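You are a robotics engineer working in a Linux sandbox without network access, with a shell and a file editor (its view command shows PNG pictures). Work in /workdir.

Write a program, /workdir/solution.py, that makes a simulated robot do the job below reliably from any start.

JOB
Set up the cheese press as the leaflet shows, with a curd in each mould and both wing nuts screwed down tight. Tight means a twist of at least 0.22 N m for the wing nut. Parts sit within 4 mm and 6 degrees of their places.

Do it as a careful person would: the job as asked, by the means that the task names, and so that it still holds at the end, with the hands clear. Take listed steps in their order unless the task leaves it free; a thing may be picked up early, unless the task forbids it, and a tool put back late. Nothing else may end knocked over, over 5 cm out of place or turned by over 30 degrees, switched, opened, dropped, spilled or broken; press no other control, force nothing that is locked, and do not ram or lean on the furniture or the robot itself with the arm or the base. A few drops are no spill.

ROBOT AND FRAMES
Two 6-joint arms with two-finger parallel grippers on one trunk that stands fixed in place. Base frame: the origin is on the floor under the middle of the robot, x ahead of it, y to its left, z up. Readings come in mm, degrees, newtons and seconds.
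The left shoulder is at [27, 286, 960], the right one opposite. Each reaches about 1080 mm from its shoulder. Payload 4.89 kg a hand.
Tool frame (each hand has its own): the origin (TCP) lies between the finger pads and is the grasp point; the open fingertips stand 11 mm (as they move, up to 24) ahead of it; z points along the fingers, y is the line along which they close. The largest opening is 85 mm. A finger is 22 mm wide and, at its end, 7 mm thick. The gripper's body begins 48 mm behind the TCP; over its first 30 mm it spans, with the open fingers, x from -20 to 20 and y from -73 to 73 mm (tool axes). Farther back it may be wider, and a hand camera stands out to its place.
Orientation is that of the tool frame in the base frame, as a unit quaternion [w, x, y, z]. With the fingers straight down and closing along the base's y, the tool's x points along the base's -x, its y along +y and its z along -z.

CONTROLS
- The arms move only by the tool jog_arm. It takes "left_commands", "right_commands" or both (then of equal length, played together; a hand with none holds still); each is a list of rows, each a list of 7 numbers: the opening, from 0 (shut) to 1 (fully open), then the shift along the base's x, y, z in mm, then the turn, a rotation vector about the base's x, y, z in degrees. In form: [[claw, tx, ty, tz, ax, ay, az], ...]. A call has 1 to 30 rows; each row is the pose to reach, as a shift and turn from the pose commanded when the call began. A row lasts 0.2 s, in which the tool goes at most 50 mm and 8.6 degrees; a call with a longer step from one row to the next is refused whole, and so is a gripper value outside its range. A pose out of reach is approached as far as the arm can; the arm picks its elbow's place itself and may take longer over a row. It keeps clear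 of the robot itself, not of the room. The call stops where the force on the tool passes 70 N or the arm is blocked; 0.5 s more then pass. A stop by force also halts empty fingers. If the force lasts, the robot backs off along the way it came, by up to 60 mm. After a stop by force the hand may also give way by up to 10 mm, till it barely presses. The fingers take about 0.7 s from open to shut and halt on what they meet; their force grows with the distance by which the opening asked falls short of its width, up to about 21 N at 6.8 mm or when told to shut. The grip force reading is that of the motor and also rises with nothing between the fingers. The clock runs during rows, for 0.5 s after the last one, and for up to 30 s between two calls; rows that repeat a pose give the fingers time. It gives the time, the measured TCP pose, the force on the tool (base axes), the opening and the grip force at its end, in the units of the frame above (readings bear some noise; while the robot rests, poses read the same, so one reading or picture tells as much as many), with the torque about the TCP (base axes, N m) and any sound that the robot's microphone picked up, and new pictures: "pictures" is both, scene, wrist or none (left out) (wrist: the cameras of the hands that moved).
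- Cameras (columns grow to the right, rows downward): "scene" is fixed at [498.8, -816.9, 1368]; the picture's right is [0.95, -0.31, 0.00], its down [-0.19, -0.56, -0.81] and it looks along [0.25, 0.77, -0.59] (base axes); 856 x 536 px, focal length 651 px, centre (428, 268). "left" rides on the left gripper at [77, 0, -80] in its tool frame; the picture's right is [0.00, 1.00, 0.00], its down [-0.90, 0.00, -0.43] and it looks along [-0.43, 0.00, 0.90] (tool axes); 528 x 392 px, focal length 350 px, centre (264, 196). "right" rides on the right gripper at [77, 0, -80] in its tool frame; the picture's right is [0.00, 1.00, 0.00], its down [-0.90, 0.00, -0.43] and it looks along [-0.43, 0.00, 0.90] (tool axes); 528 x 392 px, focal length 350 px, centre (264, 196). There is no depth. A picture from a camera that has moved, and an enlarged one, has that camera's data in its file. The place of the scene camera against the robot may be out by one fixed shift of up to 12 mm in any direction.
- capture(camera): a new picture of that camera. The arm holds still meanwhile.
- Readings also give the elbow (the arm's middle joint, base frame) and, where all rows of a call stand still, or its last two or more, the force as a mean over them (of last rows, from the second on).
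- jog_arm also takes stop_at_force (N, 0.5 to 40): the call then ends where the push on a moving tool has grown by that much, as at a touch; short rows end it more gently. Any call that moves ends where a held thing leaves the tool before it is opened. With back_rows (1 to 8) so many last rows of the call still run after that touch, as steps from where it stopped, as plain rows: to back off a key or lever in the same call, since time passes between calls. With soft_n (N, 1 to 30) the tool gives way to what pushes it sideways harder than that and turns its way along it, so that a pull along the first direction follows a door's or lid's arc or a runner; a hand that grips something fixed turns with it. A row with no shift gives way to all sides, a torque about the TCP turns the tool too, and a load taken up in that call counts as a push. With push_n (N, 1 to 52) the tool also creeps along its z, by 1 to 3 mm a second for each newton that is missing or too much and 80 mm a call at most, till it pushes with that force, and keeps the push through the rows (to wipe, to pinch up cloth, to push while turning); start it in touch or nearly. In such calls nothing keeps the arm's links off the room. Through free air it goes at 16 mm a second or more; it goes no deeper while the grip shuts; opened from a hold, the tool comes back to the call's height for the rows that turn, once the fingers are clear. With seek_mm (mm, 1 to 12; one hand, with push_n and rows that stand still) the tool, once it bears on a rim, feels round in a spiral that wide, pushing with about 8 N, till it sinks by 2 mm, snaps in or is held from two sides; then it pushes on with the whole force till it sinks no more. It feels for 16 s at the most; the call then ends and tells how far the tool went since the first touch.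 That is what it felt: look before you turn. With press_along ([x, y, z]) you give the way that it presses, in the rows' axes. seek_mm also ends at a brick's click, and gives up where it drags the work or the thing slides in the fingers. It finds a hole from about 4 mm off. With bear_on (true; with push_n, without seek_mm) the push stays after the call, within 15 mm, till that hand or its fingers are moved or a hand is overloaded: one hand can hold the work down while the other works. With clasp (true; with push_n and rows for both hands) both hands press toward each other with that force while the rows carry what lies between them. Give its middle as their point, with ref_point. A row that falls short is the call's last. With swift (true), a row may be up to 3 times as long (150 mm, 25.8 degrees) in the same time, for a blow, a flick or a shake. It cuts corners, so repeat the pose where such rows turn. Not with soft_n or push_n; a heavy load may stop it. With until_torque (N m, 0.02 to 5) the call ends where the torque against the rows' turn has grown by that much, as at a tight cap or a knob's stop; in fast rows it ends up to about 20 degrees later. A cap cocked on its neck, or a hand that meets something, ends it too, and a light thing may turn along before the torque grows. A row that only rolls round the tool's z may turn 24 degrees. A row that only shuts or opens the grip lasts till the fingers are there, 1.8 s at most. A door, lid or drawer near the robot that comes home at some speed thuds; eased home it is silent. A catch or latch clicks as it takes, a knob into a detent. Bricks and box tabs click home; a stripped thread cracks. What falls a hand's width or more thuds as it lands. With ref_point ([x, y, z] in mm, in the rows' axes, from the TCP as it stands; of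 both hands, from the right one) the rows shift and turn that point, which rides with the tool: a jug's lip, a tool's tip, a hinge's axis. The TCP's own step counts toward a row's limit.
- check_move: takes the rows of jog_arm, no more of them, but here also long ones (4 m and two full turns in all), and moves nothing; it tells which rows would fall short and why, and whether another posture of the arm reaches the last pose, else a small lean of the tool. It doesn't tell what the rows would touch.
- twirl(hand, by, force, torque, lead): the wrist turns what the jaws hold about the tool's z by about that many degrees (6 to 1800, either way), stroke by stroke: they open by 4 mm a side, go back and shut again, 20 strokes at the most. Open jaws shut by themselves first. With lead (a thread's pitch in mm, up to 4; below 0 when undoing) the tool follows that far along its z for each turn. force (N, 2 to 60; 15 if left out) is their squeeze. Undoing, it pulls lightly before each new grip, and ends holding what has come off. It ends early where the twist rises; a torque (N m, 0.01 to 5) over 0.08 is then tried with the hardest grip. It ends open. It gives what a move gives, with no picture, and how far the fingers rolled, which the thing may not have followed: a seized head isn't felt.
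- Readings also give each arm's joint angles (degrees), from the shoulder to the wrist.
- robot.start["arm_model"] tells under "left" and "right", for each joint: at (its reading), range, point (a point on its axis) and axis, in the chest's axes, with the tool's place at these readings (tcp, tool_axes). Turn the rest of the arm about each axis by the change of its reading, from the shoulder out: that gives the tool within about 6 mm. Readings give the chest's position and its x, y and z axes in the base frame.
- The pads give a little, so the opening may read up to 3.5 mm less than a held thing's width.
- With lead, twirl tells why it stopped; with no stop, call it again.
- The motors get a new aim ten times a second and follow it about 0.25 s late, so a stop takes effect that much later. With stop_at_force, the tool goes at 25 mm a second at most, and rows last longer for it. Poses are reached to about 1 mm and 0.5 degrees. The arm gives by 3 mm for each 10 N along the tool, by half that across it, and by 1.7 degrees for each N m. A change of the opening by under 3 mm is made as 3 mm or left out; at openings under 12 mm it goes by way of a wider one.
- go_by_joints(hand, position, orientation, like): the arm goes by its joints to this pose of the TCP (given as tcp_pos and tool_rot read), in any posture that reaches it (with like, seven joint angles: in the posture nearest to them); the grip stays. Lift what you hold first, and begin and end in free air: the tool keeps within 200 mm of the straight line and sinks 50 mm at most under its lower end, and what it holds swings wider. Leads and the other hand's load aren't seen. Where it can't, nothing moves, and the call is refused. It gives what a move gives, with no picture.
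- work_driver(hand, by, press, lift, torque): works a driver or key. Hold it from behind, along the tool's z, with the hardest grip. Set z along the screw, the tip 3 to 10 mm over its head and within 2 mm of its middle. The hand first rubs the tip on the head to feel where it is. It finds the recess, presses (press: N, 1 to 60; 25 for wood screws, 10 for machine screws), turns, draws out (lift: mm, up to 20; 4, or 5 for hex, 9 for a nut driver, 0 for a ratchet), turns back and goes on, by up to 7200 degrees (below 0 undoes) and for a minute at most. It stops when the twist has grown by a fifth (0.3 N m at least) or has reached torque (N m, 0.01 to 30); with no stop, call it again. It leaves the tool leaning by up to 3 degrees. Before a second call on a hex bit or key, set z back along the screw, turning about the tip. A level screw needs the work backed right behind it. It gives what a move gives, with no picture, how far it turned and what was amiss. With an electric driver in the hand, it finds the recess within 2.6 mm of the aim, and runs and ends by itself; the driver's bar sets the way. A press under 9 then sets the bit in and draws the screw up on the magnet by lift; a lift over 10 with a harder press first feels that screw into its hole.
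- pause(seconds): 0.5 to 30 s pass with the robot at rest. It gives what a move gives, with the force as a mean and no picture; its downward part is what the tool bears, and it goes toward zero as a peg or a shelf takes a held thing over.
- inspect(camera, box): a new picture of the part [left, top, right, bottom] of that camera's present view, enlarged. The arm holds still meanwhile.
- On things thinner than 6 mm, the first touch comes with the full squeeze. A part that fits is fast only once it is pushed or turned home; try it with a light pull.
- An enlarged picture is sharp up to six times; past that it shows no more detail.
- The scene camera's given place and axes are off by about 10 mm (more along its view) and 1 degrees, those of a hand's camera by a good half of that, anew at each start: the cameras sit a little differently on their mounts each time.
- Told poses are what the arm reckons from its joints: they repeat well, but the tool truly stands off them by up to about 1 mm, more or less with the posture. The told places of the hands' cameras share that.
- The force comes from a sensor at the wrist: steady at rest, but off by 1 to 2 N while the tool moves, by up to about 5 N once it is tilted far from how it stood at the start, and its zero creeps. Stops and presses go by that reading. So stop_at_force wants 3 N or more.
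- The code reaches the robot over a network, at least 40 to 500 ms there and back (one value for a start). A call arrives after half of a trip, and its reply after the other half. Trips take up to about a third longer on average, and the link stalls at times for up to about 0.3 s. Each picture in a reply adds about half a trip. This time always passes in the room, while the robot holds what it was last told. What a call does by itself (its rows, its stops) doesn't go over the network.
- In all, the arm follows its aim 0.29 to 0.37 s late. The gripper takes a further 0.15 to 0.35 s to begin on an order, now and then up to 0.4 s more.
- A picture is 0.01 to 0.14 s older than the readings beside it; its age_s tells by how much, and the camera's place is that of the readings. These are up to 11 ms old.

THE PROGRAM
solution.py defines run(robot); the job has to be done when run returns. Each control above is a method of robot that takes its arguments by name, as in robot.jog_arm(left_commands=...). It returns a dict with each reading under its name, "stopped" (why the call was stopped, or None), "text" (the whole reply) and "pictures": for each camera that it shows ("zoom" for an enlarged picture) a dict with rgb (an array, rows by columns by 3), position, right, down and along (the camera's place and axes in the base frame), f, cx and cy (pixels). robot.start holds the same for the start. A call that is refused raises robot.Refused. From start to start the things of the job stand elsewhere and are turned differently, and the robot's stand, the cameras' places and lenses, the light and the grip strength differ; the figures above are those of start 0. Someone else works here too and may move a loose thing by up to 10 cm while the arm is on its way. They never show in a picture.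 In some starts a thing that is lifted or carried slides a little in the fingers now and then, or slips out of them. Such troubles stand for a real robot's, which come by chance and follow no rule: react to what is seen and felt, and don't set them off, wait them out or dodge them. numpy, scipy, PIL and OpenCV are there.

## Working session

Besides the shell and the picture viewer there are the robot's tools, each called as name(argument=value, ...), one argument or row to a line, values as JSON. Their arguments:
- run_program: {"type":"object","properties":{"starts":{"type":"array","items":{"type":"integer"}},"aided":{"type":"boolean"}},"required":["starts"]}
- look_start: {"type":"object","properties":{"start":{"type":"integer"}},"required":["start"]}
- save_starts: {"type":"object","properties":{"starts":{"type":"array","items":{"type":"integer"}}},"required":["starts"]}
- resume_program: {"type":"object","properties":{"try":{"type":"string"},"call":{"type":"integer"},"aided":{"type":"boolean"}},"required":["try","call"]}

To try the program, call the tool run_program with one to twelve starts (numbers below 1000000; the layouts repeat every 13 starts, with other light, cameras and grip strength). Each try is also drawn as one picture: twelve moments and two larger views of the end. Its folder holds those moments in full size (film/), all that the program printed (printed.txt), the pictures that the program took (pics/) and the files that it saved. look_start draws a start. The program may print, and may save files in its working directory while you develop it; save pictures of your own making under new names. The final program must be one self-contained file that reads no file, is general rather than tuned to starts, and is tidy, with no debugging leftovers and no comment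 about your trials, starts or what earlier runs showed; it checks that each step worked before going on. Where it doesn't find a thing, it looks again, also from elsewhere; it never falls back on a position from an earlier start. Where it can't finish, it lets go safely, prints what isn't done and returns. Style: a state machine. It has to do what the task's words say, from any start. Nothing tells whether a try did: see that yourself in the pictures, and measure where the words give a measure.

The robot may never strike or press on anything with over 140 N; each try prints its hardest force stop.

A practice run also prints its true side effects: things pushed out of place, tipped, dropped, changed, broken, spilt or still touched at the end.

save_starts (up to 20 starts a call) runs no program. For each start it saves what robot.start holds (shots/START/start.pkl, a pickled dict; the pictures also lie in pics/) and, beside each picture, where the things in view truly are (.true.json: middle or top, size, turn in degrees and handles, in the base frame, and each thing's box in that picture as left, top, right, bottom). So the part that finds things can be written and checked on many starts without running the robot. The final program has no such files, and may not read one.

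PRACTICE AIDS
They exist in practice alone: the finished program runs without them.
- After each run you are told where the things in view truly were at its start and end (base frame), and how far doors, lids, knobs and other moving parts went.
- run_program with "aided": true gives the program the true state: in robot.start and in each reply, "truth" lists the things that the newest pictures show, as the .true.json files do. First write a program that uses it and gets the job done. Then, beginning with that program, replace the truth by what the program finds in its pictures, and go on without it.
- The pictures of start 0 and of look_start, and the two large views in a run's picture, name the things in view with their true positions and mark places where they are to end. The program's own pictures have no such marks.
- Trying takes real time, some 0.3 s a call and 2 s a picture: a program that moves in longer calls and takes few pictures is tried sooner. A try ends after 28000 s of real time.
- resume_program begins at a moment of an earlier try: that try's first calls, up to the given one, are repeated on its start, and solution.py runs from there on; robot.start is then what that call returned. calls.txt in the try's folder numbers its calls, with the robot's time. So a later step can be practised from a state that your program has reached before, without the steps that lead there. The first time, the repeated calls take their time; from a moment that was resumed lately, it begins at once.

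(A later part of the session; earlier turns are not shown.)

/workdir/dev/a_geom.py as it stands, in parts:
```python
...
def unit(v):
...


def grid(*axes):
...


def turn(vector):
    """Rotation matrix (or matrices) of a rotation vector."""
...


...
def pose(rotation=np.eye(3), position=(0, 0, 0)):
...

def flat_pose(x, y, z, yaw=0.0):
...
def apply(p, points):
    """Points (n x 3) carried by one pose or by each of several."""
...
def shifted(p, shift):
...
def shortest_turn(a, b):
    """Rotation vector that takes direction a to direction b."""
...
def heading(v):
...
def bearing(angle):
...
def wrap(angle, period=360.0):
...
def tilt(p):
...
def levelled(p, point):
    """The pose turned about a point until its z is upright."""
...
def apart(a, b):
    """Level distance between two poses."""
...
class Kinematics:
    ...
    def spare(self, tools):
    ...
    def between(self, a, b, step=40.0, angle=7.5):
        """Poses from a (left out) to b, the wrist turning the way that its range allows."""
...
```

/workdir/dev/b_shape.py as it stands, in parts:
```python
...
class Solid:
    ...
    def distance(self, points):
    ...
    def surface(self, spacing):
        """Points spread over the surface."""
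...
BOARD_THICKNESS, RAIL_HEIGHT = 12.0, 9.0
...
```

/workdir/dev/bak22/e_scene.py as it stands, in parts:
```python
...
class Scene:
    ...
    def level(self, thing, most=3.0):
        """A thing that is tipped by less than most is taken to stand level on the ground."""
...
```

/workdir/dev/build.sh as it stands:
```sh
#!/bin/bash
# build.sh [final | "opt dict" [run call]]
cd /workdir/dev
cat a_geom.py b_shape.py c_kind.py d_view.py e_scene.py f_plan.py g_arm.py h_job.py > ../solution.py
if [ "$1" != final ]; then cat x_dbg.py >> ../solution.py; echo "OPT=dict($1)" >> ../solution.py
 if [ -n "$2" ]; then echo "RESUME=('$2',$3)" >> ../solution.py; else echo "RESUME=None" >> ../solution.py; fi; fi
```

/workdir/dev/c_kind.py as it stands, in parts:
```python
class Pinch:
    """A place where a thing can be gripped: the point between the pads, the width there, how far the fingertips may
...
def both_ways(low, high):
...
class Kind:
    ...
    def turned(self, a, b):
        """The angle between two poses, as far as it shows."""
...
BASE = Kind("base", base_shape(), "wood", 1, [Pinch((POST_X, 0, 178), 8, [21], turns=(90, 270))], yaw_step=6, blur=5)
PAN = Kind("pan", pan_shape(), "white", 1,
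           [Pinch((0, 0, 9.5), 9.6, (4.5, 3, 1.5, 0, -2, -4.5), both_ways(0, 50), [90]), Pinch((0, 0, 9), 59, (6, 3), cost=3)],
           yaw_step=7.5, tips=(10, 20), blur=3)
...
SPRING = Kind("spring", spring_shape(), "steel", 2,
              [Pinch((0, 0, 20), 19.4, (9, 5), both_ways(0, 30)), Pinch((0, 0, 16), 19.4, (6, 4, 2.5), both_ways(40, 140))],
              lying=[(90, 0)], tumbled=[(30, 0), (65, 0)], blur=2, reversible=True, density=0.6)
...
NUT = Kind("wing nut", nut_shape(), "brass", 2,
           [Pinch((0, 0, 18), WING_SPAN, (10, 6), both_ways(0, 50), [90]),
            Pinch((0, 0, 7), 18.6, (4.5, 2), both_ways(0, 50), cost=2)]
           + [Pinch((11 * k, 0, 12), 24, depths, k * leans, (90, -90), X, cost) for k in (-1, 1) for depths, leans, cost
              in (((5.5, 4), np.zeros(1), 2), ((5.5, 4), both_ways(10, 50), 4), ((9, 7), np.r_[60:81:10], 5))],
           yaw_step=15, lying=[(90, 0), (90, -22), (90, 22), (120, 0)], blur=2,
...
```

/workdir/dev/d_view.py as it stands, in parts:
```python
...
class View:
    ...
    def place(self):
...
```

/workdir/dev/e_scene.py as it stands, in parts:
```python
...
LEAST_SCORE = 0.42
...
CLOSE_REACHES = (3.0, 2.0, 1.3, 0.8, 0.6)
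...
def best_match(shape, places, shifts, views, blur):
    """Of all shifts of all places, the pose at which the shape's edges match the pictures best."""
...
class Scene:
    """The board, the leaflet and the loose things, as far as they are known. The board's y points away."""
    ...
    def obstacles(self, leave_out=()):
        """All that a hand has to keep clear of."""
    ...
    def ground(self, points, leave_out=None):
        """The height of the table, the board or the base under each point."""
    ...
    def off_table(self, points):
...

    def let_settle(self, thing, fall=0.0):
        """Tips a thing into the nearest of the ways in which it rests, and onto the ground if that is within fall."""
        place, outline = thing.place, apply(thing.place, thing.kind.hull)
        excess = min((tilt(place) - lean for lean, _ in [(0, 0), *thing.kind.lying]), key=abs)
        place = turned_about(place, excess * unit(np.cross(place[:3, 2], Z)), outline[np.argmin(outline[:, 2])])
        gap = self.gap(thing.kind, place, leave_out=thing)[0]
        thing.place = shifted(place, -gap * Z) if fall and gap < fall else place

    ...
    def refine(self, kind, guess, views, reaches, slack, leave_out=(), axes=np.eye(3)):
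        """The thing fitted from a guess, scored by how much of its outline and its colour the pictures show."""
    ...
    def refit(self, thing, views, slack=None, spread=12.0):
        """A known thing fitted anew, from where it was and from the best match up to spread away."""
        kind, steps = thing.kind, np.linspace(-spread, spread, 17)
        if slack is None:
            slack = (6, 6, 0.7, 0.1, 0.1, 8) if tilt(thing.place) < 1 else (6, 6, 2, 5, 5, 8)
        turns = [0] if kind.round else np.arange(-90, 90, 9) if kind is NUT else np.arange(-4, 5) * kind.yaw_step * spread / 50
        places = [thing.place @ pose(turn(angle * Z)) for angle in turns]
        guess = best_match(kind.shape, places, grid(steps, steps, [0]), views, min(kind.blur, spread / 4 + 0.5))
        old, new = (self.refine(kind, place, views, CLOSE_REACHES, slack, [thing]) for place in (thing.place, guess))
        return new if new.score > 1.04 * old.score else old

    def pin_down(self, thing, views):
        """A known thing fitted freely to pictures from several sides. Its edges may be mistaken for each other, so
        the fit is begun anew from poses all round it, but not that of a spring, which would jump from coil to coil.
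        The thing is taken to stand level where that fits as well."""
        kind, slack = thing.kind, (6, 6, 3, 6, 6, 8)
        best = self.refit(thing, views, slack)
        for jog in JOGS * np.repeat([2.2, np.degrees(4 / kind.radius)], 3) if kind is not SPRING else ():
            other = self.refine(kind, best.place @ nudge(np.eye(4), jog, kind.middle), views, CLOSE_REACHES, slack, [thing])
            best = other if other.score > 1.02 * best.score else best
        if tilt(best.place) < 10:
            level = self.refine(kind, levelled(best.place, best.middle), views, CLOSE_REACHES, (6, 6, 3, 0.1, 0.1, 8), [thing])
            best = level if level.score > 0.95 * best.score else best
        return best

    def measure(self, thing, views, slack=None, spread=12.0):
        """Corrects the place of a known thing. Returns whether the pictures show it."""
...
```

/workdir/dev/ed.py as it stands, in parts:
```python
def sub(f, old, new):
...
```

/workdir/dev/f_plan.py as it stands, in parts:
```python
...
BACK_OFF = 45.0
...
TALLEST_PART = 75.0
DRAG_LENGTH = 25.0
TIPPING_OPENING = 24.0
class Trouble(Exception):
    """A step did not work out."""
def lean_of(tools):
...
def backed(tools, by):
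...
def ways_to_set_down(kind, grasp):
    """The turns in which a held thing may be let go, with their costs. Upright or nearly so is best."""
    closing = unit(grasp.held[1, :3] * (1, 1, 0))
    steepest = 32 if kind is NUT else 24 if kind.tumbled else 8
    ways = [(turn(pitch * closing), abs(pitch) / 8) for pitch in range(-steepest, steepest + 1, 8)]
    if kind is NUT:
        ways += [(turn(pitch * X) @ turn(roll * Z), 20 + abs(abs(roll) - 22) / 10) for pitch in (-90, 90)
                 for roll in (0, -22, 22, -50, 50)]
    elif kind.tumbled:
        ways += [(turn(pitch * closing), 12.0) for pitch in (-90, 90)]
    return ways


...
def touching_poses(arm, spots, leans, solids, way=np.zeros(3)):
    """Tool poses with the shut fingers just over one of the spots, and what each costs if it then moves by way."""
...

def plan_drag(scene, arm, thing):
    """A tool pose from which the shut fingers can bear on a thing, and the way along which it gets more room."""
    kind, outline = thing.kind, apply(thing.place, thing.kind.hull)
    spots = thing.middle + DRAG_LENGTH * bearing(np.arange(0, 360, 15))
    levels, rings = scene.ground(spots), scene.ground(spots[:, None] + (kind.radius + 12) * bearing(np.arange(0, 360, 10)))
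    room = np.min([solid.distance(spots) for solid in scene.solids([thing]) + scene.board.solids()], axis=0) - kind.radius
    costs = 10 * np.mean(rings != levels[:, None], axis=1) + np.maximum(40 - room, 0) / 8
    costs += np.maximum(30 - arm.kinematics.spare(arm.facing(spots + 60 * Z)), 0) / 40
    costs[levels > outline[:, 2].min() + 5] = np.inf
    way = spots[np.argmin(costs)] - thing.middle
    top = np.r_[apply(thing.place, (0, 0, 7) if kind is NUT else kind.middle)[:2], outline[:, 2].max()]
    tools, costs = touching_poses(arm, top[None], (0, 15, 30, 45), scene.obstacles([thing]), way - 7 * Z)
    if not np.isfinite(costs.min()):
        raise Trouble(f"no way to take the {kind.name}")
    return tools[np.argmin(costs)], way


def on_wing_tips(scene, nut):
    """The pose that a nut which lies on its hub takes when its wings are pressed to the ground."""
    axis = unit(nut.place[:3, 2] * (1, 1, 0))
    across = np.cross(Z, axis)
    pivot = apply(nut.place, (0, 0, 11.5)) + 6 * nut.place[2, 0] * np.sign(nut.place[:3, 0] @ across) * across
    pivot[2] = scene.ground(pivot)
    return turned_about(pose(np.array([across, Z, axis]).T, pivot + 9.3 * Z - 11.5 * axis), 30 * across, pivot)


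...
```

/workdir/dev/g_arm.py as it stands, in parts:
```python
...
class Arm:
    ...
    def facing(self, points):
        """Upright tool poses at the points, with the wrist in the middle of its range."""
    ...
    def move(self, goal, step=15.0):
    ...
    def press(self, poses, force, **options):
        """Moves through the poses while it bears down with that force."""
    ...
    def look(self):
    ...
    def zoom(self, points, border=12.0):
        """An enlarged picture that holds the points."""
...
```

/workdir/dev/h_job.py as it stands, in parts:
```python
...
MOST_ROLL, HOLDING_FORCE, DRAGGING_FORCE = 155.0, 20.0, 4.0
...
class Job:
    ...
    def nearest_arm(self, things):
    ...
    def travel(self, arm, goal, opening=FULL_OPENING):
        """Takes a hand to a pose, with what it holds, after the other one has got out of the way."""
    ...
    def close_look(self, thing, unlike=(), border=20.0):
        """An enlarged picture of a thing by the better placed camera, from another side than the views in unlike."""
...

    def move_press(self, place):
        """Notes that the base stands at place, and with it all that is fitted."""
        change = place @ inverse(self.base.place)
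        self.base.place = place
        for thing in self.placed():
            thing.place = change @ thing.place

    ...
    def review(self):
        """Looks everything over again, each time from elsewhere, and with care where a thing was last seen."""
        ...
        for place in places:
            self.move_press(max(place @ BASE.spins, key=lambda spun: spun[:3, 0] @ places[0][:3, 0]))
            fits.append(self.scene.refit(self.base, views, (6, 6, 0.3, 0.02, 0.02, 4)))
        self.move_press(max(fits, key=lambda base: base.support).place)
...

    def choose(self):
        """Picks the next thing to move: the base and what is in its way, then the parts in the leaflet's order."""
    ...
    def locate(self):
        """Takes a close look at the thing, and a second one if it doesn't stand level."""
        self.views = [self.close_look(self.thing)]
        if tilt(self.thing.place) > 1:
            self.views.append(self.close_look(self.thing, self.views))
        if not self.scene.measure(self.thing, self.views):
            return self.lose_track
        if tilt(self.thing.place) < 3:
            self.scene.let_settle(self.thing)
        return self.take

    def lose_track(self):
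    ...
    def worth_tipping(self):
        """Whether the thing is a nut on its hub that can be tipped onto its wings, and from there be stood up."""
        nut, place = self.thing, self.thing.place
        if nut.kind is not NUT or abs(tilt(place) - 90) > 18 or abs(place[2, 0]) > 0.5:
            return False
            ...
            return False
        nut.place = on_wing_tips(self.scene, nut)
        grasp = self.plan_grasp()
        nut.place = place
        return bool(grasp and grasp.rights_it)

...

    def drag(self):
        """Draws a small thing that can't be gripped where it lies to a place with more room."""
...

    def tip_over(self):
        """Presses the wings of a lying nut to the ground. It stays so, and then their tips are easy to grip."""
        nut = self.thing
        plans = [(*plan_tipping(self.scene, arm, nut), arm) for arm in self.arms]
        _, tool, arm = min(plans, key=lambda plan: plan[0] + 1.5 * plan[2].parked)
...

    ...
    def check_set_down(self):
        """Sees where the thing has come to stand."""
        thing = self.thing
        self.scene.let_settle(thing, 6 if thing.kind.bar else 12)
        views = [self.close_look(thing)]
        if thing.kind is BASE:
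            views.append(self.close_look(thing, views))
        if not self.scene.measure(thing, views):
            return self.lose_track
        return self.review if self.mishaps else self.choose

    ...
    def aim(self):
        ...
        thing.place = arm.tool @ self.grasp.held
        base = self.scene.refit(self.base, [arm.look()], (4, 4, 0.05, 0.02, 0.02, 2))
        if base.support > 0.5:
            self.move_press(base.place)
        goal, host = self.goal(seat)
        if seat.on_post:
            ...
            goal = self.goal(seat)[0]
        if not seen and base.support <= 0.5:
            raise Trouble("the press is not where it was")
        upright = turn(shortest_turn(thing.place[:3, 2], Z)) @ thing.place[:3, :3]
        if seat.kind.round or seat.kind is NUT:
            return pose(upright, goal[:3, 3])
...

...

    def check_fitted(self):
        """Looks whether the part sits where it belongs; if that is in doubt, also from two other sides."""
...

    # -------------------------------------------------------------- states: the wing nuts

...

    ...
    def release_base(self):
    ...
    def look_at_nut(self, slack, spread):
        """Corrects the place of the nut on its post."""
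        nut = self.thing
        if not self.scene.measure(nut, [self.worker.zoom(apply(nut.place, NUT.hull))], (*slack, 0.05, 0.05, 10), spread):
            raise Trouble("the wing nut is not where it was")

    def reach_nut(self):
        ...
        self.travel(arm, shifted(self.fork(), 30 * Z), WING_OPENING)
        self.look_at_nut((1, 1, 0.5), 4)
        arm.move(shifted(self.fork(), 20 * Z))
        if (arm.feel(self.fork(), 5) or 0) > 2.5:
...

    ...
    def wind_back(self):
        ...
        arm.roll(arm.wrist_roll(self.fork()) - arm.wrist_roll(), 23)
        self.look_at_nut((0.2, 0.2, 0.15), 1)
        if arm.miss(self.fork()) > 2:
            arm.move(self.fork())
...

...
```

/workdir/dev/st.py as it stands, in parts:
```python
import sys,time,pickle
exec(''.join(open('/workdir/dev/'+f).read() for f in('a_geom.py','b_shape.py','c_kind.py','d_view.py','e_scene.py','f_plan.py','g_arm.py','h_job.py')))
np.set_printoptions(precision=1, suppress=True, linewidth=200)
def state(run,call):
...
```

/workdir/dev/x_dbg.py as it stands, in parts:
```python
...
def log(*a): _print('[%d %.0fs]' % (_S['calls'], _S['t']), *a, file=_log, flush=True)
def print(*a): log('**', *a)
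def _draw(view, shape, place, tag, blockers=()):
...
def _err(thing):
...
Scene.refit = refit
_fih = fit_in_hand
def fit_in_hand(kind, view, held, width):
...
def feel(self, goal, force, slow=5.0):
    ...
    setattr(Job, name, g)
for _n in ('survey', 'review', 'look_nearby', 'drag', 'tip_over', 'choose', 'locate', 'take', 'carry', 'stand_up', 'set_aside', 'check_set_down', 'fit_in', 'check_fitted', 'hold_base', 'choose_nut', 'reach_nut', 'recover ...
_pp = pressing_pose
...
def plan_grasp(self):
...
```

```bash
cd /workdir/runs; grep -n 'base' 024_start25/log.txt | head -14 | cut -c1-160; for d in 02[46]_*; do grep -A1 'CHECK_SET_DOWN base' $d/log.txt | grep fit | cut -c1-140; done; sed -n '/^\[24[0-9] /,/^\[26[0-9] /p' 026_start36/log.txt | cut -c1-170 | head -24
```

```text
2:[34 62s]    search base 1  6s [('0.59', [811.0, -106.0, 837.0], 0)]
11:[34 62s] LOCATE base [ 811.7 -106.8  839.4]
12:[37 99s]    fit#1 base 0.79/0.80 moved [-0.1  0.9 -0.6] 0.0 tilt 0.0 z -0.6 ERR [-0.4  0.  -0.1] tilt 0
13:[37 99s] TAKE base [ 811.6 -105.9  838.8]
15:[39 105s]    fit#2 base 0.82/0.83 moved [-0.6 -0.6 -0.4] 0.1 tilt 0.1 z -1.0 ERR [-1.  -0.5 -0.6] tilt 0
16:[39 105s]    fit#3 base 0.75/0.76 moved [-0.3 -0.2  0.4] 0.0 tilt 0.0 z -0.3 ERR [-0.7 -0.1  0.1] tilt 0
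19:[43 115s] CARRY base [ 811.3 -106.1  839.1]
20:[44 115s]    fit#4 base 0.69/0.71 moved [-2.6  0.8 -1.3] 0.9 tilt 0.2 z 16.7 ERR [-0.9 -0.2  1.1] tilt 1
21:[48 132s]    fit#5 base 0.79/0.80 moved [-3.1 -0.6 -2.4] 2.0 tilt 1.7 z 17.5 ERR [ 0.   0.6 -0.1] tilt 1
24:[51 140s] CHECK_SET_DOWN base [ 746.5 -132.4  837.3]
25:[55 148s]    fit#6 base 0.59/0.61 moved [-0.7  3.8  2. ] 0.4 tilt 0.1 z -2.8 ERR [ 0.4  0.4 -2.4] tilt 0
37:[68 184s]    fit#11 base 0.66/0.69 moved [ 0.1 -1.5  0. ] 0.2 tilt 0.1 z -2.8 ERR [ 0.5 -1.1 -2.4] tilt 0
41:[74 191s]    fit#13 base 0.65/0.67 moved [-0.3 -0.1 -0. ] 0.0 tilt 0.1 z -2.8 ERR [ 0.2 -1.1 -2.4] tilt 0
45:[80 198s]    fit#15 base 0.66/0.68 moved [0.2 0.1 0. ] 0.0 tilt 0.1 z -2.8 ERR [ 0.5 -1.  -2.4] tilt 0
[73 172s]    fit#14 base 0.85/0.85 moved [ 0.6 -0.8 -1. ] 0.0 tilt 0.0 z 0.4 ERR [-0.4 -1.5 -0.1] tilt 0
[53 137s]    fit#6 base 0.86/0.87 moved [-0.1 -0.2 -0.2] 0.2 tilt 0.0 z 0.1 ERR [-0.5  0.7 -0.6] tilt 0
[52 116s]    fit#6 base 0.85/0.85 moved [-1.5 -1.2  0.1] 1.1 tilt 0.0 z 0.3 ERR [0.7 0.1 0.3] tilt 0
[55 128s]    fit#6 base 0.71/0.73 moved [ 0.9 -1.9  1. ] 0.3 tilt 0.1 z 0.4 ERR [ 1.1 -0.5  0.1] tilt 0
[57 166s]    fit#6 base 0.82/0.83 moved [-0.8 -0.2 -1.7] 0.3 tilt 0.0 z 1.3 ERR [ 0.6 -1.1 -0.9] tilt 0
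[54 133s]    fit#6 base 0.76/0.78 moved [-0.9  0.8 -1.1] 0.1 tilt 0.1 z -0.1 ERR [ 0.2 -1.2 -1. ] tilt 0
[53 148s]    fit#6 base 0.89/0.89 moved [-0.3  0.1 -0.1] 0.1 tilt 0.0 z 0.2 ERR [-0.3  1.3 -0.1] tilt 0
[105 270s]    fit#10 base 0.81/0.82 moved [ 0.1  0.8 -0. ] 0.1 tilt 0.0 z 1.0 ERR [-0.3 -0.4  0.2] tilt 0
[54 132s]    fit#6 base 0.78/0.79 moved [-1.2  1.   0.6] 0.2 tilt 0.1 z 0.2 ERR [-0.2  0.4 -0.3] tilt 0
[54 131s]    fit#6 base 0.80/0.81 moved [ 0.4 -0.9  0.1] 0.3 tilt 0.0 z 0.0 ERR [ 0.3 -0.9 -0.2] tilt 0
[55 148s]    fit#6 base 0.59/0.61 moved [-0.7  3.8  2. ] 0.4 tilt 0.1 z -2.8 ERR [ 0.4  0.4 -2.4] tilt 0
[98 245s]    fit#12 base 0.83/0.84 moved [-1.1 -1.4  1.2] 0.1 tilt 0.0 z -0.8 ERR [-0.4  0.1 -1.1] tilt 0
[71 163s]    fit#12 base 0.75/0.76 moved [0.1 0.5 1.3] 0.0 tilt 0.0 z -0.7 ERR [-0.  -0.2 -0.2] tilt 0
[53 122s]    fit#6 base 0.82/0.83 moved [0.9 0.1 2.3] 1.6 tilt 0.0 z 0.3 ERR [ 0.5 -0.   0.5] tilt 0
[52 91s]    fit#6 base 0.68/0.68 moved [ 1.6 -0.4  0.5] 0.5 tilt 0.0 z -1.5 ERR [ 2.2 -0.2 -3.9] tilt 0
[54 134s]    fit#6 base 0.77/0.78 moved [ 6.  -1.   1.8] 3.8 tilt 0.0 z -0.2 ERR [ 0.4  0.4 -0.3] tilt 0
[54 129s]    fit#6 base 0.88/0.89 moved [ 2.9 -0.9  1.5] 1.7 tilt 0.0 z -0.5 ERR [ 0.   0.  -0.4] tilt 0
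[54 131s]    fit#6 base 0.82/0.82 moved [ 0.2 -1.   2.1] 0.3 tilt 0.1 z 0.1 ERR [ 0.3 -0.6 -0.3] tilt 0
[53 144s]    fit#6 base 0.79/0.80 moved [0.2 0.2 1.5] 0.4 tilt 0.0 z -0.5 ERR [-0.4 -0.2 -1.5] tilt 0
[57 137s]    fit#8 base 0.78/0.80 moved [-0.1 -0.   2. ] 0.0 tilt 0.0 z -0.0 ERR [-0.2  0.7 -0.6] tilt 0
[54 134s]    fit#6 base 0.83/0.85 moved [-0.  -0.3  2. ] 0.1 tilt 0.0 z 0.0 ERR [ 0.4 -0.6 -0.1] tilt 0
[241 527s]    fit#87 red bar 0.92/0.95 moved [-0.   0.3  0.1] 0.0 tilt 0.0 z 9.5 ERR [ 0.1 -0.5  0.3] tilt 0
[241 527s] TAKE red bar [ 945.1 -215.5  757.3]
[241 527s]    grasp right lean 0 cost 1.4 [ 945.1 -239.5  774.3] 26.0 40.0 0 release lean 0 [750.1   3.1 926.9]
[243 532s]    fit#88 red bar 0.95/0.97 moved [0.3 0.3 0.1] 0.0 tilt 0.0 z 9.6 ERR [ 0.4 -0.2  0.4] tilt 0
[243 532s]    fit#89 red bar 0.93/0.94 moved [ 0.2  0.  -0.2] 0.0 tilt 0.0 z 9.3 ERR [ 0.3 -0.5  0.1] tilt 0
[244 536s]    feel left None [ 0.6 -0.2  0. ]
[245 538s]    fingers 0 26.0 N 31.4 Tz 0.00 [0.5 0.  0.3]
[246 540s] CARRY red bar [ 945.3 -215.5  757.1]
[247 540s]    held#90 red bar 0.83 [-0.   0.  -0.1] [ 0.   0.1 -0.2] SLID 0.93 [-0.7  0.  -0.2] [ 0.   0.1 -0.2] ERR [ 0.4 -0.2 -0.3] tilt 0
[249 548s] FIT_IN red bar [ 945.4 -215.2  781.7]
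[250 548s]    fit#91 base 0.16/0.67 moved [-9.1 -0.7  0. ] 5.7 tilt 0.0 z 0.0 ERR [-8.8 -1.6 -0.1] tilt 0
[251 548s]    held#92 red bar 0.93 [-0.  -0.   0.3] [-0.  -0.3  0. ] | 0.93 [-0.  -0.   0.8] [-0.   0.1  0. ] ERR [ 0.3 -0.4 -0. ] tilt 0
[251 548s]    post#93 0.95 58 [-0. -0. -0.] [0.4 0.2]
[253 550s]    fit#94 base 0.13/0.56 moved [0.7 0.2 0. ] 0.3 tilt 0.0 z 0.0 ERR [-8.1 -1.4 -0.1] tilt 0
[254 550s]    held#95 red bar 0.93 [-0.   0.   0.3] [ 0.  -0.2 -0. ] | 0.93 [-0.  -0.   0.8] [0.  0.1 0. ] ERR [ 0.4  0.2 -0.4] tilt 0
[254 550s]    post#96 0.94 58 [ 0. -0.  0.] [0.4 0.2]
[257 558s]    feel left 3.3 [ 0.4 -0.5  0.7]
[258 559s]    fingers 40 40.0 N 0.0 Tz -0.02 [ 0.5 -0.4 -0.2]
[259 561s] CHECK_FITTED red bar [742.9 -21.4 909.9]
[260 561s]    fit#97 red bar 0.93/0.95 moved [-0.5  0.5 -0.1] 0.3 tilt 0.1 z 162.0 ERR [ 0.5  0.1 -0.2] tilt 1
```

```bash
cd /workdir/dev; cat > /tmp/e.py <<'E'
import sys; sys.path.insert(0,'/workdir/dev')
from ed import sub
# kinds
sub('c_kind.py','''              [Pinch((0, 0, 20), 19.4, (9, 5), both_ways(0, 30)), Pinch((0, 0, 16), 19.4, (6, 4, 2.5), both_ways(40, 140))],''',
'''              [Pinch((0, 0, 20), 19.4, (9, 5), both_ways(0, 30)), Pinch((0, 0, 16), 19.4, (6, 4, 2.5), both_ways(40, 140)),
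               Pinch((0, 0, 15), 30, (6, 4, 2), turns=(90, -90), axis=X, cost=5)],''')
sub('c_kind.py','WING_SPAN, (10, 6), both_ways(0, 50), [90]),','WING_SPAN, (10, 6, 3.5), both_ways(0, 50), [90]),')
sub('f_plan.py','''    closing = unit(grasp.held[1, :3] * (1, 1, 0))
''','''    if kind.round and abs(grasp.held[1, 2]) > 0.9:
        return [(turn(90 * X) @ turn(roll * Z), 12.0) for roll in range(0, 360, 15)]
    closing = unit(grasp.held[1, :3] * (1, 1, 0))
''')
# drag
s=open('/workdir/dev/f_plan.py').read()
a,b=s.index('def plan_drag('),s.index('def on_wing_tips(')
s=s[:a]+'''def ways_to_drag(scene, arm, thing):
    """The shifts along which a thing can slide, first those that give it the most room."""
    kind, outline = thing.kind, apply(thing.place, thing.kind.hull)
    ways = np.vstack([length * bearing(np.arange(0, 360, 15)) for length in DRAG_LENGTHS])
    spots, solids = thing.middle + ways, scene.solids([thing]) + scene.board.solids()
    rings = scene.ground(spots[:, None] + (kind.radius + 12) * bearing(np.arange(0, 360, 10)))
    room = np.min([solid.distance(spots) for solid in solids], axis=0) - kind.radius
    costs = 10 * np.mean(rings != scene.ground(spots)[:, None], axis=1) + np.maximum(40 - room, 0) / 8
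    costs += np.maximum(30 - arm.kinematics.spare(arm.facing(spots + 60 * Z)), 0) / 40 + np.linalg.norm(ways, axis=1) / 25
    swept = outline + np.multiply.outer(np.linspace(0, 1, 6), ways)[:, :, None]
    gaps = np.min([solid.distance(swept) for solid in solids] + [swept[..., 2] - scene.ground(swept)], axis=(0, 3))
    costs[(gaps.min(0) < np.minimum(gaps[0], 0) - 3) | scene.off_table(spots)] = np.inf
    return ways[np.argsort(costs)[:np.isfinite(costs).sum()]]


def dragging_pose(scene, arm, thing, way):
    """A tool pose from which the shut fingers can bear on a thing and draw it along the way, or None."""
    body = thing.solids()[0].surface(5) if thing.kind is NUT else apply(thing.place, thing.kind.hull)
    top = np.r_[(body.min(0) + body.max(0))[:2] / 2, body[:, 2].max()]
    tools, costs = touching_poses(arm, top[None], (0, 15, 30, 45), scene.obstacles([thing]), way - 5 * Z)
    return tools[np.argmin(costs)] if np.isfinite(costs.min()) else None


'''+s[b:]
s=s.replace('DRAG_LENGTH = 25.0','DRAG_LENGTHS = (20.0, 35.0, 55.0)')
open('/workdir/dev/f_plan.py','w').write(s)

s=open('/workdir/dev/h_job.py').read()
a,b=s.index('    def drag(self):'),s.index('    def tip_over(self):')
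s=s[:a]+'''    def grasp_at(self, place):
        """The grasp that the thing would get if it lay at that place."""
        self.thing.place, place = place, self.thing.place
        grasp = self.plan_grasp()
        self.thing.place = place
        return grasp

    def plan_drag(self, arm):
        """Tool pose and way for a drag after which the thing can be gripped or, failing that, for another each time."""
        thing, plans = self.thing, []
        for way in ways_to_drag(self.scene, arm, thing)[:16] if thing.kind is not BASE else ():
            tool = dragging_pose(self.scene, arm, thing, way)
            if tool is not None:
                if self.grasp_at(shifted(thing.place, 0.8 * way)):
                    return tool, way
                plans.append((tool, way))
        if not plans:
            raise Trouble(f"no way to take the {thing.kind.name}")
        return plans[self.drags % len(plans)]

    def drag(self):
        """Draws a thing that can't be gripped where it lies to a place with more room."""
        thing, arm = self.thing, self.nearest_arm([self.thing])
        tool, way = self.plan_drag(arm)
        self.drags += 1
        self.travel(arm, backed(tool, BACK_OFF), 0)
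        if arm.feel(tool, 4) is not None or arm.feel(shifted(tool, -14 * Z), 3, 14) is not None:
            arm.press(arm.kinematics.between(arm.tool, shifted(arm.tool, way), 2.5), DRAGGING_FORCE)
            thing.place = shifted(thing.place, way)
        arm.move(shifted(arm.tool, 30 * Z))
        self.last_seen = thing
        return self.look_nearby

'''+s[b:]
open('/workdir/dev/h_job.py','w').write(s)
sub('h_job.py','''        nut, place = self.thing, self.thing.place
        if nut.kind is not NUT or abs(tilt(place) - 90) > 18 or abs(place[2, 0]) > 0.5:''','''        nut = self.thing
        if nut.kind is not NUT or abs(tilt(nut.place) - 90) > 18 or abs(nut.place[2, 0]) > 0.5:''')
sub('h_job.py','''        nut.place = on_wing_tips(self.scene, nut)
        grasp = self.plan_grasp()
        nut.place = place
''','''        grasp = self.grasp_at(on_wing_tips(self.scene, nut))
''')
# locate
sub('h_job.py','''        """Takes a close look at the thing, and a second one if it doesn't stand level."""
        self.views = [self.close_look(self.thing)]
        if tilt(self.thing.place) > 1:
            self.views.append(self.close_look(self.thing, self.views))
        if not self.scene.measure(self.thing, self.views):
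            return self.lose_track
        if tilt(self.thing.place) < 3:
            self.scene.let_settle(self.thing)
        return self.take
''','''        """Measures the thing closely before it is taken."""
        return self.take if self.examine(self.thing) else self.lose_track
''')
sub('h_job.py','''    def move_press(self, place):''','''    def examine(self, thing):
        """Corrects the place of a thing by close looks from two sides. Returns whether it is there."""
        self.views = [self.close_look(thing)]
        self.views.append(self.close_look(thing, self.views))
        seen = self.scene.pin_down(thing, self.views)
        if seen.score > LEAST_SCORE:
            thing.place = seen.place
        return seen.score > LEAST_SCORE

    def check_press(self, views):
        """Corrects the place of the press if the pictures show it; the farther off, the clearer they have to."""
        base = self.scene.refit(self.base, views)
        way = np.abs(apply(base.place, BASE.hull) - apply(self.base.place, BASE.hull)).max()
        shows = base.score > min(LEAST_SCORE + way / 50, 0.65)
        if shows:
            self.move_press(base.place)
        return shows

    def move_press(self, place):''')
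sub('h_job.py','''            self.move_press(max(place @ BASE.spins, key=lambda spun: spun[:3, 0] @ places[0][:3, 0]))
            fits.append(self.scene.refit(self.base, views, (6, 6, 0.3, 0.02, 0.02, 4)))''','''            self.move_press(max(place @ BASE.spins, key=lambda spun: spun[:3, 0] @ places[0][:3, 0]))
            fits.append(self.scene.refit(self.base, views))''')
sub('e_scene.py','''        kind, steps = thing.kind, np.linspace(-spread, spread, 17)
        if slack is None:
            slack = (6, 6, 0.7, 0.1, 0.1, 8) if tilt(thing.place) < 1 else (6, 6, 2, 5, 5, 8)
        turns = [0] if kind.round else np.arange(-90, 90, 9) if kind is NUT else np.arange(-4, 5) * kind.yaw_step * spread / 50
        places = [thing.place @ pose(turn(angle * Z)) for angle in turns]
        guess = best_match(kind.shape, places, grid(steps, steps, [0]), views, min(kind.blur, spread / 4 + 0.5))
        old, new = (self.refine(kind, place, views, CLOSE_REACHES, slack, [thing]) for place in (thing.place, guess))''',
'''        kind, start, steps = thing.kind, thing.place, np.linspace(-spread, spread, 17)
        if slack is None and kind is BASE:
            start = flat_pose(*start[:2, 3], self.table + BOARD_THICKNESS, heading(start[:3, 0]))
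            slack = (5, 5, 0.05, 0.02, 0.02, 4)
        elif slack is None:
            slack = (6, 6, 0.7, 0.1, 0.1, 8) if tilt(start) < 1 else (6, 6, 2, 5, 5, 8)
        turns = [0] if kind.round else np.arange(-90, 90, 9) if kind is NUT else np.arange(-4, 5) * kind.yaw_step * spread / 50
        places = [start @ pose(turn(angle * Z)) for angle in turns]
        guess = best_match(kind.shape, places, grid(steps, steps, [0]), views, min(kind.blur, spread / 4 + 0.5))
        old, new = (self.refine(kind, place, views, CLOSE_REACHES, slack, [thing]) for place in (start, guess))''')
sub('e_scene.py','''        kind, slack = thing.kind, (6, 6, 3, 6, 6, 8)
''','''        kind, slack = thing.kind, (6, 6, 3, 6, 6, 8)
        if kind is BASE:
            return self.refit(thing, views)
''')
sub('h_job.py','''        thing = self.thing
        self.scene.let_settle(thing, 6 if thing.kind.bar else 12)
        views = [self.close_look(thing)]
        if thing.kind is BASE:
            views.append(self.close_look(thing, views))
        if not self.scene.measure(thing, views):
            return self.lose_track
''','''        thing = self.thing
        self.scene.let_settle(thing, 6 if thing.kind.bar else 12)
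        if not (self.examine(thing) if thing.kind is BASE else self.scene.measure(thing, [self.close_look(thing)])):
            return self.lose_track
''')
sub('e_scene.py','def let_settle(self, thing, fall=0.0):','def let_settle(self, thing, fall):')
sub('e_scene.py','if fall and gap < fall else place','if gap < fall else place')
sub('h_job.py','''        base = self.scene.refit(self.base, [arm.look()], (4, 4, 0.05, 0.02, 0.02, 2))
        if base.support > 0.5:
            self.move_press(base.place)
        goal, host''','''        press_shows = self.check_press([arm.look()])
        goal, host''')
sub('h_job.py','        if not seen and base.support <= 0.5:','        if not (seen or press_shows):')
sub('h_job.py','''        upright = turn(shortest_turn(thing.place[:3, 2], Z)) @ thing.place[:3, :3]
        if seat.kind.round''','''        upright = levelled(thing.place, thing.middle)[:3, :3]
        if seat.kind.round''')
sub('h_job.py','''            base = self.scene.refit(self.base, [arm.look()], (4, 4, 0.05, 0.02, 0.02, 2))
''','''            base = self.scene.refit(self.base, [arm.look()])
''')
s=open('/workdir/dev/h_job.py').read()
a,b=s.index('    def check_fitted(self):'),s.index('    # -------------------------------------------------------------- states: the wing nuts')
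s=s[:a]+'''    def sits_right(self, place, most_tilt):
        """Whether the part is in its seat at that place. A nut may be screwed part of the way down."""
        goal, kind = self.goal(self.seat)[0], self.seat.kind
        height, askew = place[2, 3] - goal[2, 3], wrap(heading(place[:3, 0]) - heading(goal[:3, 0]), 180)
        return (apart(place, goal) < 4 and (-12 if kind is NUT else -3.5) < height < 3.5 and tilt(place) < most_tilt
                and (kind.round or kind is NUT or abs(askew) < 4))

    def check_fitted(self):
        """Looks whether the part sits where it belongs. The long parts, and any in doubt, get a second check."""
        thing = self.thing
        seen = self.scene.refit(thing, [self.arm.zoom(apply(thing.place, thing.kind.hull))], (2, 2, 0.7, 0.7, 0.7, 3), 3)
        if thing.kind is PAN or thing.kind.bar or seen.support < 0.65 or not self.sits_right(seen.place, 3):
            return self.check_again
        return self.accept(seen.place)

    def check_again(self):
        """Measures the part from two other sides, and the press with it."""
        thing = self.thing
        if not self.examine(thing):
            return self.lose_track
        if thing.kind.bar:
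            self.check_press(self.views)
        if self.sits_right(thing.place, 2.5 if thing.kind is PAN else 6):
            return self.accept(thing.place)
        print(f"The {thing.kind.name} does not sit right.")
        return self.choose

    def accept(self, place):
        """Notes the part as fitted."""
        height = self.goal(self.seat)[0][2, 3]
        self.thing.place = levelled(place, place[:3, 3])
        self.thing.place[2, 3] = min(place[2, 3], height) if self.thing.kind is NUT else height
        self.seat.thing, self.last_seen = self.thing, None
        return self.choose

'''+s[b:]
open('/workdir/dev/h_job.py','w').write(s)
sub('h_job.py','''        """Corrects the place of the nut on its post."""
        nut = self.thing
        if not self.scene.measure(nut, [self.worker.zoom(apply(nut.place, NUT.hull))], (*slack, 0.05, 0.05, 10), spread):
            raise Trouble("the wing nut is not where it was")
''','''        """Corrects the place of the nut on its post. Returns whether it shows there."""
        nut = self.thing
        return self.scene.measure(nut, [self.worker.zoom(apply(nut.place, NUT.hull))], (*slack, 0.05, 0.05, 10), spread)

    def doubt_nut(self):
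        """Takes both hands off the press, to see from elsewhere whether the nut is still on its post."""
        self.losses += 1
        self.worker.move(shifted(self.worker.tool, 30 * Z))
        self.release_base()
        self.seat.thing = None
        return self.check_again
''')
sub('h_job.py','''        self.look_at_nut((1, 1, 0.5), 4)
''','''        if not self.look_at_nut((1, 1, 0.5), 4):
            return self.doubt_nut
''')
sub('h_job.py','''        self.look_at_nut((0.2, 0.2, 0.15), 1)
''','''        if not self.look_at_nut((0.2, 0.2, 0.15), 1):
            return self.doubt_nut
''')
sub('x_dbg.py',"'check_fitted', ","'check_fitted', 'check_again', 'doubt_nut', ")
sub('x_dbg.py','''_fih = fit_in_hand''','''_pin = Scene.pin_down
def pin_down(self, thing, views):
    out = _pin(self, thing, views); kind = thing.kind
    if kind is not BASE:
        n = _draw(views[-1], kind.shape, out.place, 'pin %s %.2f' % (kind.name, out.score), self.solids([thing]))
        log('   pin#%d' % n, kind.name, '%.2f/%.2f' % (out.score, out.support), 'moved', out.middle - thing.middle, '%.1f' % kind.turned(thing.place, out.place), 'tilt %.1f' % tilt(out.place), 'z %.1f' % (out.place[2, 3] - self.table - 12), _err(out))
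    return out
Scene.pin_down = pin_down
_fih = fit_in_hand''')
E
python3 /tmp/e.py; cat > /tmp/a.py <<'E'
exec(open('/workdir/dev/st.py').read())
for run,calls,kind in (('026_start26',(345,362,379,396,406,423,439,456,473,490,506),SPRING),('026_start32',(326,339,352),NUT)):
  for c in calls:
    j=state(run,c); j.choose(); t0=time.time(); th=j.thing
    g=j.plan_grasp(); out=(g.family,round(g.cost,1),round(float(lean_of(g.tool))),g.rights_it) if g else None
    try: tool,way=j.plan_drag(j.nearest_arm([th])); d=(way,round(float(lean_of(tool))),bool(j.grasp_at(shifted(th.place,way))))
    except Trouble as e: d=e
    print(run,c,th.kind.name,th.middle,out,d,'%.1fs'%(time.time()-t0))
E
OMP_NUM_THREADS=1 python3 /tmp/a.py
```

```text
026_start26 345 spring [ 962.6 -202.   739.3] None (array([ 14.2, -53.1,   0. ]), 15, True) 0.8s
026_start26 362 spring [ 970.5 -180.5  738.3] ((2, np.int64(3)), np.float64(7.2), 15, np.False_) (array([ 0., 20.,  0.]), 15, True) 1.0s
026_start26 379 spring [ 971.5 -170.6  737.7] ((2, np.int64(5)), np.float64(7.8), 15, np.False_) (array([ -0., -20.,   0.]), 15, True) 0.7s
026_start26 396 spring [ 978.8 -183.7  739. ] ((1, np.int64(47)), np.float64(2.9), 19, np.False_) (array([ -5.2, -19.3,   0. ]), 15, True) 0.7s
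026_start26 406 spring [ 977.  -180.7  740.3] ((2, np.int64(0)), np.float64(6.7), 15, np.False_) (array([ -5.2, -19.3,   0. ]), 15, True) 1.3s
026_start26 423 spring [ 977.4 -187.9  738.6] ((2, np.int64(3)), np.float64(7.2), 15, np.False_) (array([ -5.2, -19.3,   0. ]), 15, True) 1.0s
026_start26 439 spring [ 975.8 -180.6  737.4] ((2, np.int64(5)), np.float64(7.9), 15, np.False_) (array([ -5.2, -19.3,   0. ]), 15, True) 0.9s
026_start26 456 spring [ 978.9 -177.2  738.4] ((2, np.int64(3)), np.float64(7.2), 15, np.False_) (array([ -5.2, -19.3,   0. ]), 15, True) 1.0s
026_start26 473 spring [ 980.8 -187.3  738.4] ((2, np.int64(5)), np.float64(7.9), 15, np.False_) (array([-10. , -17.3,   0. ]), 15, True) 1.0s
026_start26 490 spring [ 982.  -193.1  737.6] None (array([-10. , -17.3,   0. ]), 15, True) 0.8s
026_start26 506 spring [ 978.2 -186.6  739.4] ((2, np.int64(1)), np.float64(6.6), 15, np.False_) (array([ -5.2, -19.3,   0. ]), 15, True) 1.3s
026_start32 326 wing nut [1007.4 -285.1  742.3] None (array([ 24.7, -24.7,   0. ]), 30, True) 0.3s
026_start32 339 wing nut [1007.8 -285.2  741.6] ((0, np.int64(29)), np.float64(7.8), 21, np.True_) (array([ 24.7, -24.7,   0. ]), 30, True) 0.4s
026_start32 352 wing nut [1007.8 -285.2  741.8] ((0, np.int64(28)), np.float64(6.6), 10, np.True_) (array([ 24.7, -24.7,   0. ]), 30, True) 0.4s
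```

```bash
cd /workdir/dev; ./build.sh "bad=24,noscrew=1" 026_start26 345
```

```text
(no output)
```

resume_program(
  try="026_start26",
  call=345,
  aided=true,
)

```text
start 26: the program ran to its end; ended at 1281 s after 256 calls; force stops 0; side effects: none; picture: runs/028_start26/film.png
truly, at the start (base frame, mm): cheese press base middle [823.0, -83.0, 839.0], turned -164.0 degrees; whey pan middle [896.0, 125.0, 750.0], turned -88.0 degrees; cheese mould middle [696.0, 168.0, 771.0], turned 144.0 degrees; fresh curd middle [703.0, 61.0, 766.0], turned 173.0 degrees; press follower middle [780.0, 248.0, 761.0], turned 16.0 degrees; press spring middle [702.0, -288.0, 757.0], turned 72.0 degrees; cheese mould middle [806.0, 131.0, 771.0], turned 131.0 degrees; fresh curd middle [710.0, 252.0, 766.0], turned 100.0 degrees; press follower middle [906.0, 273.0, 761.0], turned 161.0 degrees; press spring middle [950.0, -280.0, 757.0], turned 129.0 degrees; wooden press bar middle [826.0, -352.0, 758.0], turned -88.0 degrees; red top bar middle [906.0, -349.0, 757.0], turned -88.0 degrees; wing nut middle [690.0, -407.0, 751.0], turned 97.0 degrees; wing nut middle [753.0, -380.0, 751.0], turned -142.0 degrees
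truly, at the end (base frame, mm): cheese press base middle [758.0, -110.0, 839.0], turned 63.0 degrees; whey pan middle [757.0, -110.0, 778.0], turned -118.0 degrees; cheese mould middle [772.0, -82.0, 803.0], turned 131.0 degrees; press follower middle [742.0, -138.0, 841.0], turned -94.0 degrees; press spring middle [799.0, -30.0, 889.0], turned 12.0 degrees; cheese mould middle [742.0, -139.0, 803.0], turned 29.0 degrees; press follower middle [771.0, -82.0, 841.0], turned -122.0 degrees; press spring middle [716.0, -189.0, 889.0], turned -98.0 degrees; wooden press bar middle [758.0, -110.0, 867.0], turned 62.0 degrees; red top bar middle [757.0, -110.0, 910.0], turned -117.0 degrees; wing nut middle [716.0, -189.0, 935.0], turned -13.0 degrees; wing nut middle [799.0, -30.0, 935.0], turned 78.0 degrees
placed 13 tight 0 troubles 4 reviews 4 losses 0 drags 1 failed 0 handlings 26 real 545
```

```bash
cd /workdir/runs; ls | tail -4; grep -vE 'search (base|red|wing)' 028_start26/log.txt | cut -c1-165 | head -70
```

```text
026_start34
026_start36
026_start37
028_start26
[345 0s] LOCATE spring [ 962.6 -202.   739.3]
[349 753s]    fit#1 spring 0.63/0.63 moved [ 1.1 -0.8  0.3] 4.3 tilt 96.3 z -0.5 ERR [-0.3 -1.7 -0.4] tilt 90
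[349 753s]    pin#2 spring 0.63/0.63 moved [ 1.1 -0.8  0.3] 4.3 tilt 96.3 z -0.5 ERR [-0.3 -1.7 -0.4] tilt 90
[349 753s] TAKE spring [ 963.7 -202.7  739.6]
[349 753s] DRAG spring [ 963.7 -202.7  739.6]
[349 753s]    grasp right lean 16 cost 8.1 [ 969.4 -242.8  760.4] 30.0 44.0 2 release lean 0 [ 880.  -166.8  773. ]
[351 759s]    feel left None [-0.9  1.  -0.4]
[352 763s]    feel left 2.3 [0.  0.8 0.3]
[354 770s] LOOK_NEARBY spring [ 978.  -255.9  739.6]
[361 784s]    search spring 1 T 1s [('0.64', [973.0, -222.0, 739.0], 90)]
[361 784s] LOCATE spring [ 972.7 -221.5  738.6]
[365 790s]    fit#3 spring 0.63/0.65 moved [-0.4 -0.2  0.2] 0.5 tilt 90.0 z -3.0 ERR [-0.7  0.3 -1.3] tilt 90
[365 790s]    pin#4 spring 0.63/0.65 moved [-0.4 -0.2  0.2] 0.5 tilt 90.0 z -3.0 ERR [-0.7  0.3 -1.3] tilt 90
[365 790s] TAKE spring [ 972.3 -221.7  738.7]
[365 790s]    grasp right lean 15 cost 7.0 [ 967.3 -223.1  757.8] 30.0 44.0 2 release lean 0 [ 880.  -166.8  771. ]
[367 792s]    fit#5 spring 0.58/0.68 moved [ 0.4 -0.7 -0.3] 1.2 tilt 90.0 z -3.2 ERR [-0.3 -0.4 -1.6] tilt 90
[367 792s]    fit#6 spring 0.57/0.65 moved [ 0.1 -0.4 -0.1] 2.6 tilt 92.2 z -2.5 ERR [-0.6 -0.1 -1.4] tilt 90
[368 796s]    feel left None [-1.2  0.  -0.6]
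[369 797s]    fingers 0 30.0 N 21.3 Tz -0.03 [-0.7  1.  -0.6]
[370 799s] CARRY spring [ 972.4 -222.1  738.6]
[371 799s]    held#7 spring 0.57 [-0.2  0.  -0.5] [ 0.1 -0.  -0.1] | 0.31 [13.4  0.1 13.6] [ 0. 16. -0.] ERR [-0.7  0.7 -0.3] tilt 90
[371 799s] SET_ASIDE spring [ 972.3 -222.3  763.7]
[373 804s]    held#8 spring 0.42 [0.1 0.  0.9] [ 0. -0. -0.] | 0.37 [ 5.8 -0.1 -5.1] [-0. 24. -0.] ERR [ 0.5  0.3 -0. ] tilt 90
[374 807s]    feel left 9.0 [-0.2  0.   1.1]
[375 808s]    fingers 44 44.4 N 0.0 Tz 0.01 [-0.5  0.   0.6]
[376 810s] CHECK_SET_DOWN spring [ 881.1 -166.5  752.3]
[378 812s]    fit#9 spring 0.54/0.55 moved [ 0.3  2.2 -0.2] 0.1 tilt 90.0 z 9.4 ERR [ 1.4  0.7 -0.9] tilt 90
[378 812s] LOCATE spring [ 881.4 -164.3  751.1]
[382 818s]    fit#10 spring 0.64/0.64 moved [ 0.1 -0.1 -0.9] 0.6 tilt 89.5 z 8.4 ERR [ 1.4  0.6 -1.8] tilt 90
[382 818s]    pin#11 spring 0.64/0.64 moved [ 0.1 -0.1 -0.9] 0.6 tilt 89.5 z 8.4 ERR [ 1.4  0.6 -1.8] tilt 90
[382 818s] TAKE spring [ 881.4 -164.4  750.2]
[382 818s]    grasp right lean 1 cost 1.1 [ 880.  -164.6  770.6] 19.4 33.4 1 release lean 66 [ 689.  -303.1  767.1]
[384 821s]    fit#12 spring 0.62/0.62 moved [-0.6 -0.1  0.5] 1.2 tilt 88.3 z 8.6 ERR [ 0.8  0.5 -1.3] tilt 90
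[384 821s]    fit#13 spring 0.63/0.63 moved [-0. -0. -0.] 0.1 tilt 89.5 z 8.4 ERR [ 1.4  0.6 -1.8] tilt 90
[385 825s]    feel left None [-0.5  0.   0.3]
[386 827s]    fingers 0 20.0 N 22.4 Tz 0.00 [-0.6  0.1  0.5]
[387 829s] CARRY spring [ 881.4 -164.4  750.2]
[388 829s]    held#14 spring 0.66 [ 0.  -0.1  0.7] [ 0.  1. -0.] | 0.44 [-9.9 -0.  11.4] [ -0.  -14.1   0.1] ERR [ 1.3  0.7 -2.3] tilt 90
[388 829s] SET_ASIDE spring [ 881.3 -164.3  773.7]
[389 833s]    stop: stopped in row 19 (right hand): the held thing left the tool; the commanded pose is now th [-1.1, -4.7, 3.0] w 0.0 
[389 833s] ** Trouble: the right hand did not arrive (stopped in row 19 (right hand): the held thing left the tool; the commanded pose is now the measured one)
[389 833s] RECOVER spring [ 881.3 -164.3  773.7]
[390 835s]    fingers 33 34.0 N 0.0 Tz -0.58 [-0.9 -4.8  3. ]
[391 836s] REVIEW spring [ 683.7 -287.3  807.1]
[423 891s]    fit#15 base 0.73/0.74 moved [-0. -0. -0.] 0.0 tilt 0.0 z -0.0 ERR [-0.6 -0.2 -0.3] tilt 0
[423 891s]    fit#16 base 0.74/0.74 moved [-0.   0.   0.1] 0.0 tilt 0.0 z -0.0 ERR [-0.6 -0.2 -0.3] tilt 0
[423 891s]    search spring 1  1s [('0.55', [798.0, -321.0, 750.0], 88)]
[423 891s] LOCATE spring [ 798.3 -321.3  750.4]
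[427 908s]    fit#17 spring 0.51/0.55 moved [ 0.4  0.2 -0.2] 1.2 tilt 88.6 z 8.2 ERR [ 1.7 -0.  -1.7] tilt 90
[427 908s]    pin#18 spring 0.51/0.55 moved [ 0.4  0.2 -0.2] 1.2 tilt 88.6 z 8.2 ERR [ 1.7 -0.  -1.7] tilt 90
[427 908s] TAKE spring [ 798.7 -321.   750.3]
[427 908s]    grasp right lean 12 cost 7.2 [ 795.9 -324.7  771.7] 19.4 33.4 1 release lean 66 [ 695.9 -310.5  767.7]
[429 912s]    fit#19 spring 0.46/0.61 moved [-0.2  0.1  0.1] 0.1 tilt 88.5 z 8.3 ERR [ 1.5  0.1 -1.6] tilt 90
[429 912s]    fit#20 spring 0.50/0.57 moved [ 0.1 -0.  -0.3] 0.1 tilt 88.6 z 8.0 ERR [ 1.8 -0.  -2. ] tilt 90
[430 916s]    feel left None [-0.3 -0.2  0. ]
[431 918s]    fingers 0 19.2 N 21.7 Tz 0.00 [-0.3 -0.5 -0.1]
[432 920s] CARRY spring [ 798.8 -321.   750. ]
[433 920s]    held#21 spring 0.63 [ 0.  -0.   0.1] [-0.  -0.1 -0. ] | 0.58 [ 5.3 -0.  -6.1] [ 0. 16.  0.] ERR [ 1.5 -0.7 -1.8] tilt 90
[433 920s] SET_ASIDE spring [ 798.5 -321.7  774.2]
[435 923s]    held#22 spring 0.64 [ 0.  -0.1  0.3] [-0.   0.1 -0.1] | 0.72 [ 2.  -0.  -1.4] [ 0.  -0.1 -0. ] ERR [ 1.5  0.8 -2.7] tilt 89
[436 926s]    feel left 6.5 [0.2 0.2 0.5]
[437 928s]    fingers 33 33.2 N 0.1 Tz 0.02 [-0.2 -0.4  0.2]
[438 930s] CHECK_SET_DOWN spring [ 690.  -292.3  749.8]
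[440 932s]    fit#23 spring 0.51/0.60 moved [-2.8  3.1  0. ] 3.2 tilt 93.2 z 10.4 ERR [-0.9 -0.3 -0.7] tilt 90
[440 932s] LOCATE spring [ 687.1 -289.3  751.3]
[444 938s]    fit#24 spring 0.48/0.59 moved [ 0.5  0.4 -0.5] 0.9 tilt 92.4 z 9.8 ERR [-0.4  0.1 -1.2] tilt 90
[444 938s]    pin#25 spring 0.48/0.59 moved [ 0.5  0.4 -0.5] 0.9 tilt 92.4 z 9.8 ERR [-0.4  0.1 -1.2] tilt 90
[444 938s] TAKE spring [ 687.6 -288.9  750.8]
[444 938s]    grasp right lean 32 cost 3.4 [ 674.5 -291.2  769.2] 19.4 33.4 1 release lean 60 [ 690.7 -302.3  767.1]
[446 946s]    fit#26 spring 0.73/0.73 moved [-0.9 -0.5  0.6] 0.9 tilt 91.7 z 10.2 ERR [-1.3 -0.4 -0.6] tilt 90
```

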